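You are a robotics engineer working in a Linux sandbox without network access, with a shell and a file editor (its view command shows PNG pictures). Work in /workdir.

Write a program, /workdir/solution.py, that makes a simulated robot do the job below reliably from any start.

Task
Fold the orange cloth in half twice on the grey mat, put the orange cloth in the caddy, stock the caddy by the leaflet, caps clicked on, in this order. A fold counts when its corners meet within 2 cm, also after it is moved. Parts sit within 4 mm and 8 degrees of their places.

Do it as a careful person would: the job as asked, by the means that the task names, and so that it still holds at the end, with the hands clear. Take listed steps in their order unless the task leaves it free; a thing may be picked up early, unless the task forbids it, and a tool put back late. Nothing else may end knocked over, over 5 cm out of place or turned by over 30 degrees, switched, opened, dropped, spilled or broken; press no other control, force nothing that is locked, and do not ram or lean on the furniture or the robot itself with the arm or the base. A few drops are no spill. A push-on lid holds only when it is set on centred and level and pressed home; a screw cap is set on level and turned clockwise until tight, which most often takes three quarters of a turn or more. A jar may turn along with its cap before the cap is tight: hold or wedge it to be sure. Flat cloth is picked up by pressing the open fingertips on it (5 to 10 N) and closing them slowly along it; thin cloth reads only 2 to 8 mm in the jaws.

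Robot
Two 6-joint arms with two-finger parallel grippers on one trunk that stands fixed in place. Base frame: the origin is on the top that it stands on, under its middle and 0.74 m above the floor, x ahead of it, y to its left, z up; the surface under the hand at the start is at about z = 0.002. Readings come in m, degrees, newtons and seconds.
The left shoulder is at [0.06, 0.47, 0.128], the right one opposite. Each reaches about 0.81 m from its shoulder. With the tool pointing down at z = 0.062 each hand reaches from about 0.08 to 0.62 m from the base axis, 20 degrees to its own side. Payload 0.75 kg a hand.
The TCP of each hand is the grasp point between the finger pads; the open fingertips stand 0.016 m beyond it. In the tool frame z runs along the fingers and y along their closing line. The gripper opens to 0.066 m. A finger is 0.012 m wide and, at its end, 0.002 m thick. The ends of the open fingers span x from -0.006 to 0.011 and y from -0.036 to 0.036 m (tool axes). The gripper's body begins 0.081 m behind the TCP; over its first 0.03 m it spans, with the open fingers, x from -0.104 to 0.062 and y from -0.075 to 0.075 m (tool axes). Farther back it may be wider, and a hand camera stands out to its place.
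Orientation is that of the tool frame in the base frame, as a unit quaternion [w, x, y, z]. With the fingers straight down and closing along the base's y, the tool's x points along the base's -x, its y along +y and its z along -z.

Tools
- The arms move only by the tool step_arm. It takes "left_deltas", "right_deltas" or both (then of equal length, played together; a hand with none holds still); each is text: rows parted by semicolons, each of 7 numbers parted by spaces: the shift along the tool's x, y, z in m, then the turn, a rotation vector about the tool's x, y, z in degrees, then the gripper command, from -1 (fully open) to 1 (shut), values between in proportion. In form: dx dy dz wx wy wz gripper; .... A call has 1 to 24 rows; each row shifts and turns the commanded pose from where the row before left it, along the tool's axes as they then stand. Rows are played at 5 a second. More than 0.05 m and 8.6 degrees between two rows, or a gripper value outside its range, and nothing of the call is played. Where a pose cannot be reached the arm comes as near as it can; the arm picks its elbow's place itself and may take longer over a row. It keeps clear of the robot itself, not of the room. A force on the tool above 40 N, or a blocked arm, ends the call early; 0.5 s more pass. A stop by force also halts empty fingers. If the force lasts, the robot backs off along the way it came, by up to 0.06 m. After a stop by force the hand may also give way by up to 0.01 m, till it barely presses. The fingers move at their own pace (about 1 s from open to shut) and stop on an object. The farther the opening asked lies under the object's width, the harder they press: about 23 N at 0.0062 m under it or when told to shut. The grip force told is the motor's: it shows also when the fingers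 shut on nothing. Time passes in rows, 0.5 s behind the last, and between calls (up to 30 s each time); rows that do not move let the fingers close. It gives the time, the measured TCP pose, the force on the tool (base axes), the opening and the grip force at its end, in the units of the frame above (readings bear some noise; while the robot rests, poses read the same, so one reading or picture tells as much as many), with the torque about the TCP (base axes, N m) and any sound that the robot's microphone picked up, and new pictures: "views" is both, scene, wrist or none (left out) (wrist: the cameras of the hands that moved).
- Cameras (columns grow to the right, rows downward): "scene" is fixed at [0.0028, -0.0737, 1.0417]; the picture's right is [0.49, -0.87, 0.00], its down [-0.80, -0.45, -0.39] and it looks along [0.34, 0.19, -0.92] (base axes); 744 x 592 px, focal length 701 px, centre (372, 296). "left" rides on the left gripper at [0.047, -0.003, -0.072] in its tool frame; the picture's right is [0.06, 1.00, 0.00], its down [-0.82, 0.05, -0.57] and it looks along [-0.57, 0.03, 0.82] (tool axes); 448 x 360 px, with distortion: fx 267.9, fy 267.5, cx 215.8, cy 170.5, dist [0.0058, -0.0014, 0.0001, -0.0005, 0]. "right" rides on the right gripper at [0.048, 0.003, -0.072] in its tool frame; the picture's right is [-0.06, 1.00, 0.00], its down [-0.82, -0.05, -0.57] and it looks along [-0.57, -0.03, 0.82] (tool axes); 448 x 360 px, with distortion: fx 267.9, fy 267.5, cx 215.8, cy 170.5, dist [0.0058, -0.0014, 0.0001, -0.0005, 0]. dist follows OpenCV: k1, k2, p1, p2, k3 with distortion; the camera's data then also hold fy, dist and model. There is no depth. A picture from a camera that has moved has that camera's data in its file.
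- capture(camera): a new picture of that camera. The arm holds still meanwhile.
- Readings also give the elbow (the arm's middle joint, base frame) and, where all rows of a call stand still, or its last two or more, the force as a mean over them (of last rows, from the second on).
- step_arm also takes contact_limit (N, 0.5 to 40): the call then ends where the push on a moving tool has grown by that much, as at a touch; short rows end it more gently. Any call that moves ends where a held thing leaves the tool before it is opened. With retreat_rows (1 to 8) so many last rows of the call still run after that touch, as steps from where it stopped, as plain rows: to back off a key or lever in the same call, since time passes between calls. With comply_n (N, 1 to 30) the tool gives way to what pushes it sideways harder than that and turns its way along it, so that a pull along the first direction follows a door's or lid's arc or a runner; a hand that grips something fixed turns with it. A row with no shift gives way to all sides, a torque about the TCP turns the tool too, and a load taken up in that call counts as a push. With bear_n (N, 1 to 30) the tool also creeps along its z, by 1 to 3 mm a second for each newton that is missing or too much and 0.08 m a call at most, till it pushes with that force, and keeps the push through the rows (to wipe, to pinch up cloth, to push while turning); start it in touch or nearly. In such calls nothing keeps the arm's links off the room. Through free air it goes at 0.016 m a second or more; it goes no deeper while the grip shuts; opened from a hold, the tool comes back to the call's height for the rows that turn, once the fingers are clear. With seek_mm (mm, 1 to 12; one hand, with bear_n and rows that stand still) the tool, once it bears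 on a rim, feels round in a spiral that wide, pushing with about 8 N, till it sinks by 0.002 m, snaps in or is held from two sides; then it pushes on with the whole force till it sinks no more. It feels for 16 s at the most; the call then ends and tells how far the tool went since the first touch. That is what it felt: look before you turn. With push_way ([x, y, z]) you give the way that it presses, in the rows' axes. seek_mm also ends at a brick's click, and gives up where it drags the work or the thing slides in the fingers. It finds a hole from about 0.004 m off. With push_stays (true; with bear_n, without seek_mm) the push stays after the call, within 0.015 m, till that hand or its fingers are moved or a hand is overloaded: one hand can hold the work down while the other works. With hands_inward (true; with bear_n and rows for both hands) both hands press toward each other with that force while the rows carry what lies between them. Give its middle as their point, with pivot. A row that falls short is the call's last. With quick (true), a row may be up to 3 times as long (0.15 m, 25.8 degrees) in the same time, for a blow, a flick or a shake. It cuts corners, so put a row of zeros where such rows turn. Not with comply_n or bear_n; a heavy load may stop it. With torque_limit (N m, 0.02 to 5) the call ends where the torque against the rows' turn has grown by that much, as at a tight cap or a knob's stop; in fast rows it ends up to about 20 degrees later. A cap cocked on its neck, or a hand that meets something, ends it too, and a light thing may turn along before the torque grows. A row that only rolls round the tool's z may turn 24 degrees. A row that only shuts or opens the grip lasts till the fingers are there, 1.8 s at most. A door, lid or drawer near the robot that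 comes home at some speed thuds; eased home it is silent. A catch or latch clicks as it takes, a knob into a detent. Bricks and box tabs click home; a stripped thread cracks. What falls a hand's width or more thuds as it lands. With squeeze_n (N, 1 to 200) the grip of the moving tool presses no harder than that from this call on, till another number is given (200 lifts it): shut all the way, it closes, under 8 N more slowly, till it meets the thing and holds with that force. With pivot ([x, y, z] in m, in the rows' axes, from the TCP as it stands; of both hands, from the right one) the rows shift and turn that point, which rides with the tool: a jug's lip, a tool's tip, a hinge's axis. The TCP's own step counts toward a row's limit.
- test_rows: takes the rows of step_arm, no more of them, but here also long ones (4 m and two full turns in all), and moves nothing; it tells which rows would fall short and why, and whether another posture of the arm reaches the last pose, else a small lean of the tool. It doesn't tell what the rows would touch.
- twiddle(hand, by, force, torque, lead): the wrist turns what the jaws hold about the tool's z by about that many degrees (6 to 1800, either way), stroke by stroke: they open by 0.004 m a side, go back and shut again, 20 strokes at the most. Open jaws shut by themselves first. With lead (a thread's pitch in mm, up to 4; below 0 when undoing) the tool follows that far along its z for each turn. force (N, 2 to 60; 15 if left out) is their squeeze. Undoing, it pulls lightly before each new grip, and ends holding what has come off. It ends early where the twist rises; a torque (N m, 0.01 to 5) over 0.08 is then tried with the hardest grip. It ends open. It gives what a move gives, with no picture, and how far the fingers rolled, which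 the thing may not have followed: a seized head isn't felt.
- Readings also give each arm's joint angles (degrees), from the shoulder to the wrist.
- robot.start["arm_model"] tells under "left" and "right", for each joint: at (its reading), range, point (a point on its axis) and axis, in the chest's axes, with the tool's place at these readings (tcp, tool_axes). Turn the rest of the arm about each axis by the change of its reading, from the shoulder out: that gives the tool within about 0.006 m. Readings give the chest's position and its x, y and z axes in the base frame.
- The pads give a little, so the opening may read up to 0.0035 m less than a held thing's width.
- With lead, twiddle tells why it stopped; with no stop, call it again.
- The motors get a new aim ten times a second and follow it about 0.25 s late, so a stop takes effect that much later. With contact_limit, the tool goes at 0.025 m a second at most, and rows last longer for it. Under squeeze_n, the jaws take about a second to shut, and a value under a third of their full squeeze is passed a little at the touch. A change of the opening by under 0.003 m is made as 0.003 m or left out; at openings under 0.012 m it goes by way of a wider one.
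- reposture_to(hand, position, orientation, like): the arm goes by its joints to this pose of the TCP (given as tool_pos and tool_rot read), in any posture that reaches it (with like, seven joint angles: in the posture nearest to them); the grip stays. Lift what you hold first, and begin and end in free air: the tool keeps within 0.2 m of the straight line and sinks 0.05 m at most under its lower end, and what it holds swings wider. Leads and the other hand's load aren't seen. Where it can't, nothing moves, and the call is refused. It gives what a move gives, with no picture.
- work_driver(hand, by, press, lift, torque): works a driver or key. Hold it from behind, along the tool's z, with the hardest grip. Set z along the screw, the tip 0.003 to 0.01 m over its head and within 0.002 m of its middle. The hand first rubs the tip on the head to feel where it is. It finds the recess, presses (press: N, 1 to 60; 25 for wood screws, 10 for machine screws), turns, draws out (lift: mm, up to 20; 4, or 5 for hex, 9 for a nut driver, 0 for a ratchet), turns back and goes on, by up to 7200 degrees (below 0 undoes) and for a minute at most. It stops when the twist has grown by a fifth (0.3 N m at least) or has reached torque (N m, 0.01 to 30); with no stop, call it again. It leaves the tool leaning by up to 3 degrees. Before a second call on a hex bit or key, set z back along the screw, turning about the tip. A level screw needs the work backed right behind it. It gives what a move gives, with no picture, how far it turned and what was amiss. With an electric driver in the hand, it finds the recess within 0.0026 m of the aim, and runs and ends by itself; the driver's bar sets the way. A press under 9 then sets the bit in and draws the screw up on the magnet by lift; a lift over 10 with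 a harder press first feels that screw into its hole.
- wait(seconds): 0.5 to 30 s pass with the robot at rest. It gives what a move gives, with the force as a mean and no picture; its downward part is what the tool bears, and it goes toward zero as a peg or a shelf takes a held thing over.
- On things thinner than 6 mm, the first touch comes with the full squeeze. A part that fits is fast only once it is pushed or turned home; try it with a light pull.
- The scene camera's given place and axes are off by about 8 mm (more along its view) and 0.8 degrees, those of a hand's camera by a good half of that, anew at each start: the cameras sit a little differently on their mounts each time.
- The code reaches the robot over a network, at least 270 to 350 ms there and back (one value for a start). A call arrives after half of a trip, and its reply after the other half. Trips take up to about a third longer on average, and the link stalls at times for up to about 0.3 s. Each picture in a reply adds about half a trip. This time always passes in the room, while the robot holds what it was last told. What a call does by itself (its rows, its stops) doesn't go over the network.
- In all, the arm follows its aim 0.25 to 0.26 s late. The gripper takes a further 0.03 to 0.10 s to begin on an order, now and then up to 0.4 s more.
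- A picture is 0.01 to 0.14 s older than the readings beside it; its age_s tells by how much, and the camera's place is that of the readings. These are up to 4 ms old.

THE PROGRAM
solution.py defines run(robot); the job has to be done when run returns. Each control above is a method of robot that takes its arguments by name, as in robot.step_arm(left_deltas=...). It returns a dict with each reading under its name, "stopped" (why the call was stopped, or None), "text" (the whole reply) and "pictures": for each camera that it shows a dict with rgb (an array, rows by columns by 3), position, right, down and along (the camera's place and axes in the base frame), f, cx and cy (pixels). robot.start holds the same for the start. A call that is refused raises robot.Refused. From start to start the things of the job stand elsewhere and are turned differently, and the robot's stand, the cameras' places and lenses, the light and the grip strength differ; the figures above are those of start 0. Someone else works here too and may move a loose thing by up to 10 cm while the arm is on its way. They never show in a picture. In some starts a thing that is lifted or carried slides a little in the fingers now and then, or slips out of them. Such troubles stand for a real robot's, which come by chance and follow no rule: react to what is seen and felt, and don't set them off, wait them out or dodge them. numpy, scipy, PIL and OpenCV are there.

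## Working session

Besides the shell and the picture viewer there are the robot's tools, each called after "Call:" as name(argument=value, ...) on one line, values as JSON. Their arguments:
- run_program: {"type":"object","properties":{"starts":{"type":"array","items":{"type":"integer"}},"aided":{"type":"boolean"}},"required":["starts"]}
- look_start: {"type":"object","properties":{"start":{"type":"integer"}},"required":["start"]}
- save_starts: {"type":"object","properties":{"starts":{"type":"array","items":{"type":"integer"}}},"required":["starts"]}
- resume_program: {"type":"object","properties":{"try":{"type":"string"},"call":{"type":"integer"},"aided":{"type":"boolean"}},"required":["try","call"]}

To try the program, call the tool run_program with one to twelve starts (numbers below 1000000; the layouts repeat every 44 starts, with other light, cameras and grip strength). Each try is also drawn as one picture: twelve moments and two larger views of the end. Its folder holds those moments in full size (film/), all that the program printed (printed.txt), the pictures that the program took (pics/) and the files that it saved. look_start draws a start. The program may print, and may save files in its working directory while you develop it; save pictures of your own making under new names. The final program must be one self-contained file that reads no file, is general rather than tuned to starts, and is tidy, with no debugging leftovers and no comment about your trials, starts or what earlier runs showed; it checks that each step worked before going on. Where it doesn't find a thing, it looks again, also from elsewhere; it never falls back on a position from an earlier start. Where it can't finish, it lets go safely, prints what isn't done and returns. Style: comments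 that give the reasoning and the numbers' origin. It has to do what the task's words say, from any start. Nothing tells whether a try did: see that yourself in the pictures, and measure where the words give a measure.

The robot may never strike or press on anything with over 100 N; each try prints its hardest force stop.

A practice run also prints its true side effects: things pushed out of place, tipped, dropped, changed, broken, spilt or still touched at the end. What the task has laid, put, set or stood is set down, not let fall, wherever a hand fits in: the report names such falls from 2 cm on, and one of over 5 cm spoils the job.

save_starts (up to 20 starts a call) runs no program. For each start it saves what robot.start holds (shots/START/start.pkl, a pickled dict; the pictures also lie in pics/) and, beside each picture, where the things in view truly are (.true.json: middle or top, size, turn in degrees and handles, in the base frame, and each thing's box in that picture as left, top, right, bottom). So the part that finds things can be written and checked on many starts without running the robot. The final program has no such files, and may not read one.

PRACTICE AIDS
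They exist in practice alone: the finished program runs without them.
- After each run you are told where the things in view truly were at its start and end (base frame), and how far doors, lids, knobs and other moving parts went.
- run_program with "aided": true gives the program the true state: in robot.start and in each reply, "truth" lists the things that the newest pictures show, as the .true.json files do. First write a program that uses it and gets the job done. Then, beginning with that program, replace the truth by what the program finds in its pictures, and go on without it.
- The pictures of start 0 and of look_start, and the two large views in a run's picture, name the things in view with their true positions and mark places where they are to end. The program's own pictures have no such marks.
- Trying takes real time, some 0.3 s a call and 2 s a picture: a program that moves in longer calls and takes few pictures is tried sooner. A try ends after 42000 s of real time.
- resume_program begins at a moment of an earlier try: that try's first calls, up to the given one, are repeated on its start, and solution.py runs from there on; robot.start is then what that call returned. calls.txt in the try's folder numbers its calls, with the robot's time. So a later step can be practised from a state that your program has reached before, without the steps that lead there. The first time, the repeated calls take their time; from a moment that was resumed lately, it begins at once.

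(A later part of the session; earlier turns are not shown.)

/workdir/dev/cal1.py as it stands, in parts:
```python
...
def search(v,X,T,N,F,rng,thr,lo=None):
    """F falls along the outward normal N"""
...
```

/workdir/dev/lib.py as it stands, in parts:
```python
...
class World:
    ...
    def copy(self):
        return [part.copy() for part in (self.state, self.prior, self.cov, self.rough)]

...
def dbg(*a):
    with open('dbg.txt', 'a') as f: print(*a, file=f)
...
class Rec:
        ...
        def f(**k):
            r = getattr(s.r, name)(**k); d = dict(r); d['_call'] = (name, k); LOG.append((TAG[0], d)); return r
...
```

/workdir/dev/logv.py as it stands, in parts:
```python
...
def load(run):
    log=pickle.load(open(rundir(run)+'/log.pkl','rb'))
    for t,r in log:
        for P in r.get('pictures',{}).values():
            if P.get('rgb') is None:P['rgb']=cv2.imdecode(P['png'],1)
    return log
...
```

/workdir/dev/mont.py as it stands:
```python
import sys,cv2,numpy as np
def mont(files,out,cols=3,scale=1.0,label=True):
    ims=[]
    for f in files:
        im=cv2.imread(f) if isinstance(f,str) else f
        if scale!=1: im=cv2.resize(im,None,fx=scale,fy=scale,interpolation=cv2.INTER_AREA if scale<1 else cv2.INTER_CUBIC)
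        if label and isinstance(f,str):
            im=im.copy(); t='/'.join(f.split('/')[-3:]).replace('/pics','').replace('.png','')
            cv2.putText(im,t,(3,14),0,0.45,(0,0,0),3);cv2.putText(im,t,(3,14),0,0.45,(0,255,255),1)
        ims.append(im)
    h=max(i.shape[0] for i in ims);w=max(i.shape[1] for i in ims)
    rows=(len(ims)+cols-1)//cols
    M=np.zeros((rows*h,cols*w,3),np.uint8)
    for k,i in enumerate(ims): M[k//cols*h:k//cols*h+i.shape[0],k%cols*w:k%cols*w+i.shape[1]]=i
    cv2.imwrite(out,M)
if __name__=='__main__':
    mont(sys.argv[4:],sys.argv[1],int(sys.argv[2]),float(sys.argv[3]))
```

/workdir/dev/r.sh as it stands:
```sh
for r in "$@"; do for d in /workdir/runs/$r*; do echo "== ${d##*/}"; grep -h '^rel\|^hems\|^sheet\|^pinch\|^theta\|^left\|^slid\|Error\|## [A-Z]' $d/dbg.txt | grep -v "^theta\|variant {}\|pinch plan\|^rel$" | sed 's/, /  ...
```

View /workdir/dev/v/a.png

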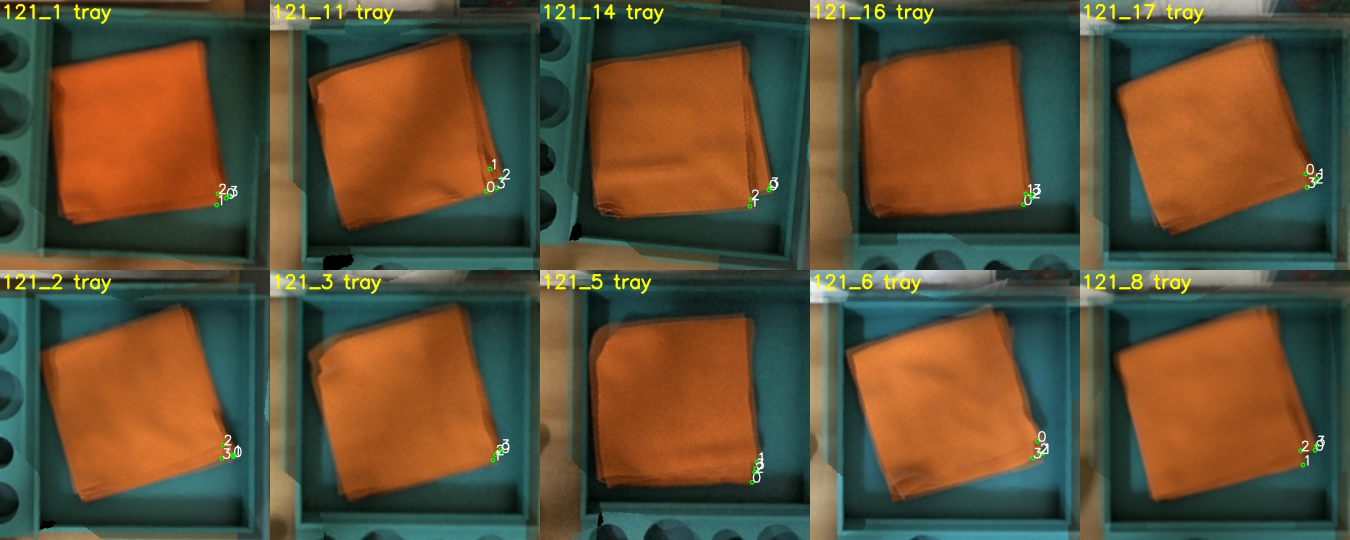

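```bash
cd /workdir && cat > dev/s2.py <<'EOF'
"""fold-2 / stow statistics: corners relative to L1 as (u outward, v far, z)"""
import glob,sys,re,itertools,numpy as np
np.set_printoptions(linewidth=200)
R={};f=lambda a:','.join('%d'%round(x) for x in a)
for d in [d for r in sys.argv[1:] for d in sorted(glob.glob('/workdir/runs/'+r+'*'))]:
    L=open(d+'/dbg.txt').read().split('\n');row={};txt=''
    for i,l in enumerate(L):
        if l.startswith('rel '):row[l.split()[1]]=np.array(eval(l[l.index('['):]))
        if l.startswith('cloth'):c=np.array(eval(l[6:l.index(']]')+2]),float)
        if l.startswith('plan') and 'None' not in l:plan=l
        if l.startswith('sheet packet') and 'patted' in row:
            if txt:print(txt)
            s,p=row['start'],row['patted'];m=re.search(r'MIS (\d+)',l)[1]
            txt='%-3s far %-9s| dn %-10s %-10s| %-10s %-9s %-8s m%s'%(d.split('_start')[1],f(s[0]-s[1]),f(row['down'][0]),f(row['down'][1]),f(p[0]-p[2]),f(p[1]-p[2]),f(p[3]-p[2]),m)
            for k,v in(('far',s[0]-s[1]),('L3',p[0]-p[2]),('L4',p[1]-p[2]),('L2',p[3]-p[2])):R.setdefault(k,[]).append(v)
            a=np.radians(84);A=np.array([[-np.cos(a),-np.sin(a),0],[np.sin(a),-np.cos(a),0],[0,0,1]]);q=c@A.T
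            K=list(min(itertools.permutations(range(4)),key=lambda k:np.abs(q[list(k)]-q.mean(0)-p+p.mean(0)).sum()));row={}
        if l.startswith('sheet tray') and txt:
            e=np.array(eval(plan[5:])[-1]['l'][:2])-c.mean(0)[:2];h=np.arctan2(e[1],e[0]);a=h+np.pi/4
            q=(c@np.array([[-np.cos(a),-np.sin(a),0],[np.sin(a),-np.cos(a),0],[0,0,1]]).T)[K];D=q-q[2]-(p-p[2])
            for k,v in(('dL3',D[0]),('dL4',D[1]),('dL2',D[3])):R.setdefault(k,[]).append(v)
            print(txt,'| h%d %-9s %-9s %-8s m%s'%(np.degrees(h),f(D[0]),f(D[1]),f(D[3]),re.search(r'MIS (\d+)',l)[1]));txt=''
    if txt:print(txt)
print('; '.join('%s %s ±%s'%(k,f(np.median(v,0)),f(1.48*np.median(np.abs(v-np.median(v,0)),0))) for k,v in R.items()))
EOF
python dev/s2.py 112 113 114 116 117 118 119 120 121; grep -h '^beyond' runs/121*/dbg.txt | tr '\n' ' '; grep -h '^sheet laid' runs/121_start{0,10,16,17,2,11}/dbg.txt | awk '$3>0.985' | sed 's/sheet laid //; s/ unseen.*//; s/, / /g' | tr '\n' ';'
```

```text
10  far 10,-7,7  | dn 7,131,15   -4,137,15 | -3,-17,0   -1,-5,6   6,3,1    m21 | h55 -15,-7,0  -15,-7,0  -5,-3,1  m30
3   far 1,-10,-1 | dn -4,127,9   -5,137,12 | -7,-3,9    3,1,9     8,3,2    m17 | h55 -5,-9,-2  -5,-12,0  -5,-3,0  m20
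14  far 6,0,-1   | dn 5,132,24   2,130,23  | 4,-5,7     4,-2,8    1,2,1    m9 | h44 -9,-12,-3 -8,-14,-2 -1,-1,1  m18
3   far 2,-10,-1 | dn 14,106,25  11,122,27 | 0,2,7      2,2,9     2,-5,2   m9 | h55 -12,-4,4  -12,-1,2  -4,2,2   m16
14  far 6,0,-1   | dn 35,76,13   5,124,34  | 1,24,5     9,1,2     2,3,1    m23 | h49 1,-1,0    -2,-4,1   -2,-1,1  m26
10  far 10,-7,7  | dn 6,131,16   -2,137,13 | 1,-1,3     7,8,5     2,0,2    m11 | h59 -9,-5,1   -12,-10,1 -3,-2,-1 m10
3   far 2,-10,-1 | dn -6,127,15  -4,135,18 | -12,6,8    2,3,8     2,-5,3   m19 | h61 -5,-3,3   -11,2,0   -2,0,0   m20
14  far 6,0,-1   | dn -6,137,14  -7,137,11 | -4,3,9     2,18,5    1,1,2    m18 | h53 -9,-4,-13 -11,-13,-11 -1,-1,0  m14
1   far 10,-6,4  | dn 11,126,20  2,133,21  | -5,-4,3    0,6,9     0,-2,2   m12 | h56 -7,-2,0   -9,-2,0   -3,1,1   m13
10  far -5,-10,5 | dn -6,101,37  4,133,13  | -18,-5,6   14,1,8    5,0,2    m32
11  far 8,-5,3   | dn 12,121,25  8,124,23  | 5,-9,6     -7,-9,8   8,-9,4   m15 | h62 -4,-9,-1  -2,-9,4   0,-3,1   m23
14  far 6,-3,0   | dn -8,129,21  -11,138,10| -9,-5,11   -6,5,8    1,-1,5   m15 | h53 -11,-9,-2 -12,-13,1 -2,-1,1  m26
16  far 10,5,-1  | dn 16,135,21  2,133,18  | 8,0,5      7,10,6    5,5,3    m14 | h52 -16,-5,3  -12,-6,1  -4,-2,0  m13
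17  far 9,-5,2   | dn 7,125,24   -1,134,16 | -3,1,2     0,5,8     -3,-3,0  m11 | h66 -8,-5,-2  -8,2,-2   0,0,0    m13
2   far 3,-1,0   | dn -7,132,21  -7,137,14 | -1,2,13    4,7,14    2,0,1    m16 | h63 -9,-2,3   -10,4,4   -2,-1,5  m22
3   far 8,-6,0   | dn 6,116,25   -4,134,21 | -3,2,8     1,8,7     1,-2,2   m11 | h62 -7,-9,0   -7,-11,0  -2,-1,0  m14
5   far 5,3,2    | dn 22,105,4   6,114,8   | 3,-6,4     7,9,5     3,4,2    m15 | h50 -6,-3,-1  -4,0,2    -2,-1,0  m18
6   far 8,6,2    | dn 28,108,8   -1,131,16 | -10,-12,-1 -2,3,10   3,3,1    m20
6   far 11,-7,-2 | dn -2,128,17  -3,132,22 | -3,4,12    2,15,10   -2,1,2   m18 | h64 -7,-5,3   -3,-3,1   -1,0,0   m17
8   far 7,-4,0   | dn 8,126,20   3,133,19  | -4,-12,8   1,-5,10   0,-4,2   m15 | h65 -13,0,-3  -16,6,-3  -2,1,0   m21
far 6,-5,0 ±4,7,1; L3 -3,-2,6 ±6,6,4; L4 2,4,8 ±3,5,2; L2 2,0,2 ±1,4,1; dL3 -9,-5,0 ±4,4,3; dL4 -10,-5,0 ±4,8,1; dL2 -2,-1,0 ±2,1,1
beyond [-0.0036  0.0014] beyond [-0.007   0.0024] beyond [-0.0127  0.0002] beyond [-0.0022 -0.0132] beyond [-0.0066  0.0104] beyond [ 0.     -0.0009] beyond [-0.0122  0.0006] beyond [-0.0037 -0.0134] beyond [-0.0066  0.0022] beyond [-0.0063  0.0087] 1.005 [284 278 267 279] [1 5 1 2] ;0.991 [279 281 278 265] [0 4 1 3] ;1.012 [284 279 267 282] [0 3 1 2] ;0.998 [284 279 257 283] [5 4 1 5] ;1.002 [278 281 276 272] [2 4 0 3] ;1.012 [285 278 268 284] [4 3 1 3] ;0.996 [279 284 278 267] [2 4 5 2] ;1.009 [284 278 262 282] [4 4 2 3] ;1.009 [280 283 277 272] [2 2 3 2] ;1.006 [276 277 277 280] [1 1 0 1] ;0.989 [281 278 264 279] [15 3 1 5] ;1.006 [281 280 271 278] [7 3 4 1] ;0.989 [282 282 268 268] [6 5 8 2] ;1.006 [281 278 273 278] [1 1 1 2] ;0.993 [280 281 277 268] [1 3 3 1] ;1.002 [279 278 276 274] [1 1 1 1] ;1.014 [281 280 272 280] [1 2 1 4] ;1.004 [279 281 277 272] [0 4 2 3] ;1.017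 [283 277 273 282] [0 2 2 3] ;0.987 [280 285 276 260] [2 7 3 3] ;1.016 [280 281 279 275] [3 1 2 1] ;0.996 [274 277 281 272] [0 2 4 12] ;1.008 [277 276 276 280] [1 1 2 9] ;1.013 [278 277 280 278] [2 0 1 12] ;1.000 [285 277 257 281] [2 3 1 11] ;1.022 [279 279 278 283] [6 1 2 2] ;1.016 [282 280 274 279] [1 2 1 10] ;1.009 [281 281 278 272] [1 3 1 9] ;1.021 [284 278 272 282] [0 2 0 9] ;0.996 [275 273 277 280] [7 3 3 2] ;
```

```bash
cd /workdir && awk '/^## black cap/{f=1} f{print} /RESULT black/{exit}' runs/121_start11/dbg.txt | sed 's/  */ /g; s/e \[[^]]*\]//' | cut -c1-170 | tail -42; grep -h 'STOP\|GAP' runs/121_start{6,2,17}/dbg.txt | cut -c1-300
```

```text
314 801 l n2 [0.319 0.1718 0.0888]  F [-1.0, 0.1, 1.4] op 0.0238 33.6 
315 802 l n4 [0.319 0.171 0.0864]  F [1.9, -2.5, 12.2] op 0.0238 33.0 
at [-1.9 2.3 9.8] 12.2 1
316 804 l n3 [0.3186 0.1719 0.0863]  F [0.3, -1.3, 10.0] op 0.0238 32.7 
at 8 [-0.9 2. 9.7] 10.0 1
317 806 l n3 [0.3177 0.1724 0.0859]  F [-0.1, -0.9, 15.1] op 0.0238 33.0 
at 13 [-0.2 1.2 9.4] 15.1 1
318 807 l n3 [0.3177 0.1726 0.0858]  F [1.9, -4.1, 23.2] op 0.0238 32.8 
at 18 [-0.1 1.2 9.3] 23.2 1
319 808 l n3 [0.3169 0.1732 0.0903]  F [0.2, -0.4, -3.7] op 0.0238 33.1 
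320 810 l n2 [0.3154 0.1731 0.0895]  F [4.4, -5.0, -0.1] op 0.0238 33.3 
321 811 l n4 [0.3164 0.1705 0.0862]  F [2.8, -4.4, 11.4] op 0.0238 33.3 
at [-2. -0.3 9.6] 11.4 1
322 813 l n3 [0.3165 0.1696 0.0871]  F [2.8, -2.5, -1.0] op 0.0238 33.7 
323 814 l n3 [0.315 0.1704 0.1179]  F [1.0, 0.4, -3.5] op 0.0238 33.8 
324 816 l n5 [0.3164 0.1714 0.1752]  F [-3.6, 5.2, -1.9] op 0.0238 32.9 
caddy [0.1 0.2 0. ] [[13, 13], [4, 5]]
325 818 l n5 [0.3174 0.1727 0.1078]  F [0.3, -0.8, 2.4] op 0.0238 33.2 
caddy [-0.3 -0.2 0. ] [[8, 8], [0, 0]]
326 820 l n2 [0.3168 0.1721 0.097 ]  F [0.3, -1.7, 1.8] op 0.0238 32.3 
327 821 l n2 [0.3152 0.1702 0.0899]  F [1.3, -0.9, 2.2] op 0.0238 32.8 
328 822 l n2 [0.3172 0.1731 0.0873]  F [1.4, -0.9, 1.1] op 0.0238 33.1 
329 824 l n3 [0.3163 0.1707 0.0863]  F [-1.6, 0.9, 6.6] op 0.0238 33.4 
at [-1.3 -0.2 9.5] 6.6 1
330 826 l n3 [0.3149 0.1709 0.0905]  F [0.8, -0.3, -2.9] op 0.0238 32.9 
331 827 l n2 [0.3138 0.1724 0.0887]  F [3.6, -5.0, 1.0] op 0.0238 32.7 
332 828 l n3 [0.3178 0.1702 0.0861]  F [1.9, -4.7, 8.7] op 0.0238 32.9 
at [-2.2 1.3 9.3] 8.7 1
333 830 l n3 [0.319 0.1708 0.0901]  F [0.3, -0.3, -4.2] op 0.0238 32.7 
334 831 l n2 [0.3166 0.1707 0.0899]  F [-3.1, 4.1, -0.5] op 0.0238 33.4 
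335 833 l n4 [0.3156 0.1703 0.0821]  F [-1.6, 2.8, -0.7] op 0.0238 33.3 
at [-1.4 -1. 5.3] -0.7 1
336 834 l n3 [0.3167 0.1695 0.0788]  F [-0.5, 0.0, 5.6] op 0.0238 32.5 
at [-2.5 -0.1 2.1] 5.6 1
337 836 l n3 [0.3159 0.1702 0.0784]  F [-1.2, 1.0, 9.9] op 0.0238 32.7 
at 8 [-1.6 -0.8 1.6] 9.9 1
338 837 l n3 [0.3165 0.1705 0.0774]  F [0.6, 1.0, 15.4] op 0.0238 32.9 ['heard: snap']
at 13 [-1.4 -0.1 0.6] 15.4 2
339 838 l n3 [0.3168 0.1705 0.0786]  F [-1.9, 1.0, -2.8] op 0.0238 32.8 
340 840 l n2 [0.3174 0.1703 0.0795]  F [-1.0, 0.8, -2.6] op 0.0358 0.1 
341 842 l n3 [0.317 0.1703 0.1093]  F [-1.0, 0.3, -4.1] op 0.0358 0.1 
## RESULT black cap [ -77.8 -312. -47. ] 73 caddy [0.415, 0.2] -90.0
## STOP stopped in row 7 (right hand): the arm was blocked; the commanded pose is now the measured one
## GAP 12
## GAP -5
## GAP 1
## GAP 8
```

```bash
cd /workdir && ls runs/121_start11/film | tr '\n' ' '; ls runs/121_start11/pics | grep png | tail -75 | head -14 | tr '\n' ' '; ls runs/121_start11; grep -n '^33[5-9]\|^34[0-4]' runs/121_start11/calls.txt | cut -c1-220; python - <<'EOF'
import pickle,cv2,numpy as np
L=pickle.load(open('runs/121_start11/log.pkl','rb'));ims=[]
for k,(t,r) in enumerate(L):
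    if 270<k<346:
        if 'truth' in r and r.get('pictures'):print(k,r.get('time_s'),[(x['name'][:9],x['centre'],x.get('tilt')) for x in r['truth'] if any(n in x['name'] for n in('tube','pot'))])
        for c,P in r.get('pictures',{}).items():
            im=cv2.imdecode(P['png'],1)[...,::-1].copy();cv2.putText(im,str(k),(5,30),0,1,(0,255,255),2);ims.append(im)
ims=ims[:8];ims+=[ims[0]*0]*(8-len(ims));cv2.imwrite('dev/v/a.png',cv2.resize(np.vstack([np.hstack(ims[:4]),np.hstack(ims[4:])]),None,fx=.8,fy=.8))
EOF
```

```text
00_0s.png 01_59s.png 02_103s.png 03_172s.png 04_282s.png 05_393s.png 06_492s.png 07_643s.png 08_791s.png 09_900s.png 10_1013s.png 11_1088s.png 301_left.png 303_left.png 304_left.png 305_left.png 318_left.png 320_left.png 321_left.png 324_left.png 325_left.png 327_left.png 371_left.png 372_left.png 390_left.png 391_left.png calls.txt
dbg
dbg.txt
film
film.png
log.pkl
pics
printed.txt
solution.py
state_laid_114.pkl
state_laid_28.pkl
state_laid_49.pkl
state_laid_60.pkl
state_laid_70.pkl
state_laid_81.pkl
state_laid_91.pkl
state_packet_173.pkl
state_preblackcap_273.pkl
state_preblower_236.pkl
state_prebluecap_216.pkl
state_prebottle_200.pkl
state_prepot_342.pkl
state_pretube_252.pkl
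state_strip_133.pkl
state_survey_25.pkl
state_tray_194.pkl
335:335 832.6 s step_arm
336:336 834.1 s step_arm
337:337 835.6 s step_arm
338:338 837.1 s step_arm
339:339 838.5 s step_arm
340:340 840.0 s step_arm
341:341 841.5 s step_arm
342:342 841.9 s capture
343:343 845.9 s step_arm
344:344 846.5 s capture
273 None [('yellow sw', [0.32, 0.172, 0.043], 0), ('green put', [0.228, 0.173, 0.022], 0), ('black tub', [0.226, 0.266, 0.009], 0), ('green pot', [0.218, 0.099, 0.008], 0)]
275 738.4 [('yellow sw', [0.32, 0.172, 0.043], 0), ('green put', [0.228, 0.173, 0.022], 0), ('black tub', [0.226, 0.266, 0.009], 0), ('green pot', [0.218, 0.099, 0.008], 0)]
276 741.1 [('yellow sw', [0.32, 0.172, 0.043], 0), ('green put', [0.228, 0.173, 0.022], 0), ('black tub', [0.226, 0.266, 0.009], 0), ('green pot', [0.218, 0.099, 0.008], 0)]
279 745.5 [('yellow sw', [0.32, 0.172, 0.043], 0), ('green put', [0.228, 0.173, 0.022], 0), ('black tub', [0.226, 0.266, 0.009], 0), ('green pot', [0.218, 0.099, 0.008], 0)]
280 750.8 [('yellow sw', [0.32, 0.172, 0.043], 0), ('green put', [0.228, 0.173, 0.022], 0), ('black tub', [0.319, 0.175, 0.175], 1), ('green pot', [0.218, 0.099, 0.008], 0)]
281 752.9 [('yellow sw', [0.32, 0.172, 0.043], 0), ('green put', [0.228, 0.173, 0.022], 0), ('black tub', [0.322, 0.172, 0.11], 0), ('green pot', [0.218, 0.099, 0.008], 0)]
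324 816.4 [('yellow sw', [0.321, 0.171, 0.043], 0), ('green put', [0.228, 0.173, 0.022], 0), ('black tub', [0.321, 0.172, 0.178], 1), ('green pot', [0.218, 0.099, 0.008], 0)]
325 818.5 [('yellow sw', [0.321, 0.171, 0.043], 0), ('green put', [0.228, 0.173, 0.022], 0), ('black tub', [0.322, 0.173, 0.111], 0), ('green pot', [0.218, 0.099, 0.008], 0)]
342 None [('yellow sw', [-0.022, 0.23, 0.03], 73), ('green put', [-0.345, 0.28, 0.067], 11), ('black tub', [0.009, 0.249, 0.042], 73), ('green pot', [-0.52, -1.281, 0.146], 6)]
343 845.9 [('yellow sw', [-0.364, 0.333, -0.727], 90), ('green put', [-1.162, -0.39, -0.723], 90), ('black tub', [-0.402, 0.328, -0.727], 90), ('green pot', [-1.512, -3.032, -0.732], 0)]
344 None []
345 850.0 []
```

View /workdir/dev/v/a.png

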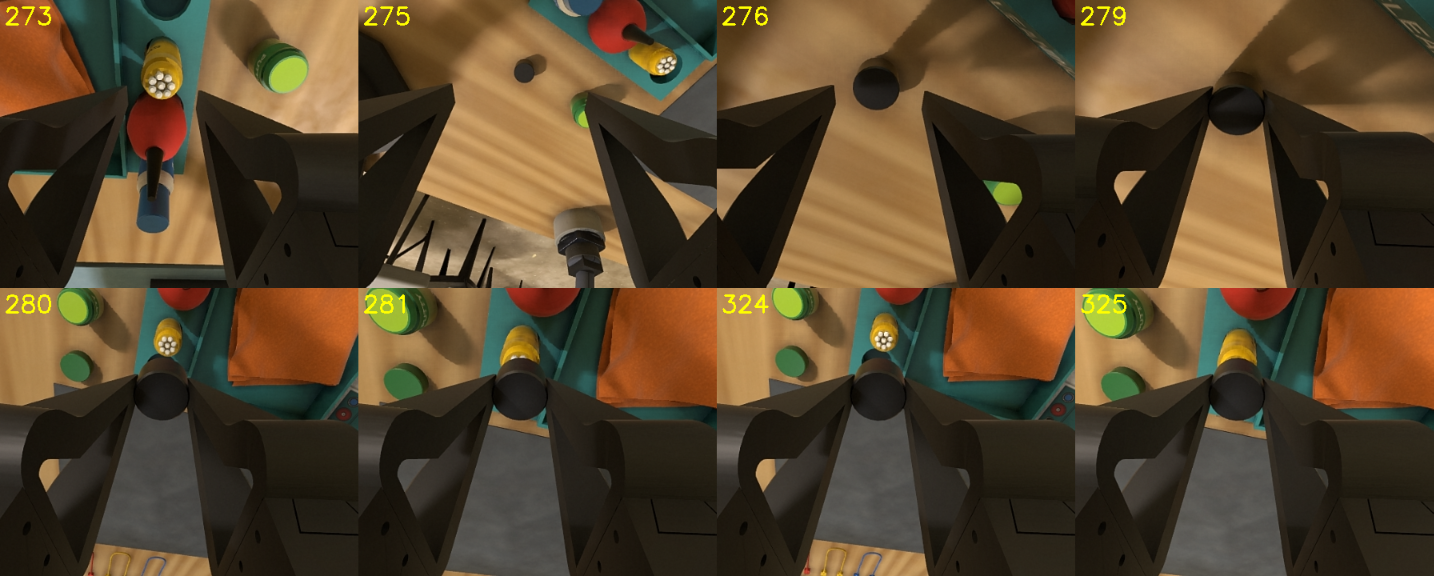

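```bash
cd /workdir && python - <<'EOF'
import glob,sys;sys.path.insert(0,'dev')
from mont import mont
fs=sorted(glob.glob('runs/121_start0/dbg/*S_laid*'))[:12]+sorted(glob.glob('runs/121_start10/dbg/*S_laid*'))[:6]+sorted(glob.glob('runs/121_start17/dbg/*S_laid*'))[:6]
mont(fs,'/workdir/dev/v/a.png',6,.42,False)
EOF
grep -h '^cloth' runs/121_start0/dbg.txt | sed 's/, / /g; s/^cloth //' | head -7 | cut -c1-150
```

```text
[[275 -210 3] [347 -219 3] [461 -253 5] [410 -32 4]] 0.42 0.055 sides [223  73 119 227] diag [191 197]
[[160 -257 1] [430 -274 4] [422 -1 7] [154 -10 1]] 0.92 0.021 sides [247 271 273 268] diag [366 382]
[[209 -283 5] [486 -269 4] [476 -14 7] [199 -10 4]] 0.95 0.02 sides [273 277 255 277] diag [379 387]
[[193 -281 3] [471 -282 4] [467 -6 7] [190 -8 3]] 0.97 0.013 sides [273 278 276 277] diag [388 392]
[[215 -287 3] [492 -277 4] [487 -17 7] [209 -10 4]] 0.98 0.019 sides [277 277 260 278] diag [383 389]
[[189 -282 3] [466 -289 4] [470 -12 7] [193 -8 3]] 0.99 0.013 sides [274 277 277 277] diag [390 392]
[[258 -294 4] [500 -279 3] [503 -5 3] [237 -22 3]] 0.95 0.025 sides [273 242 274 266] diag [379 368]
```

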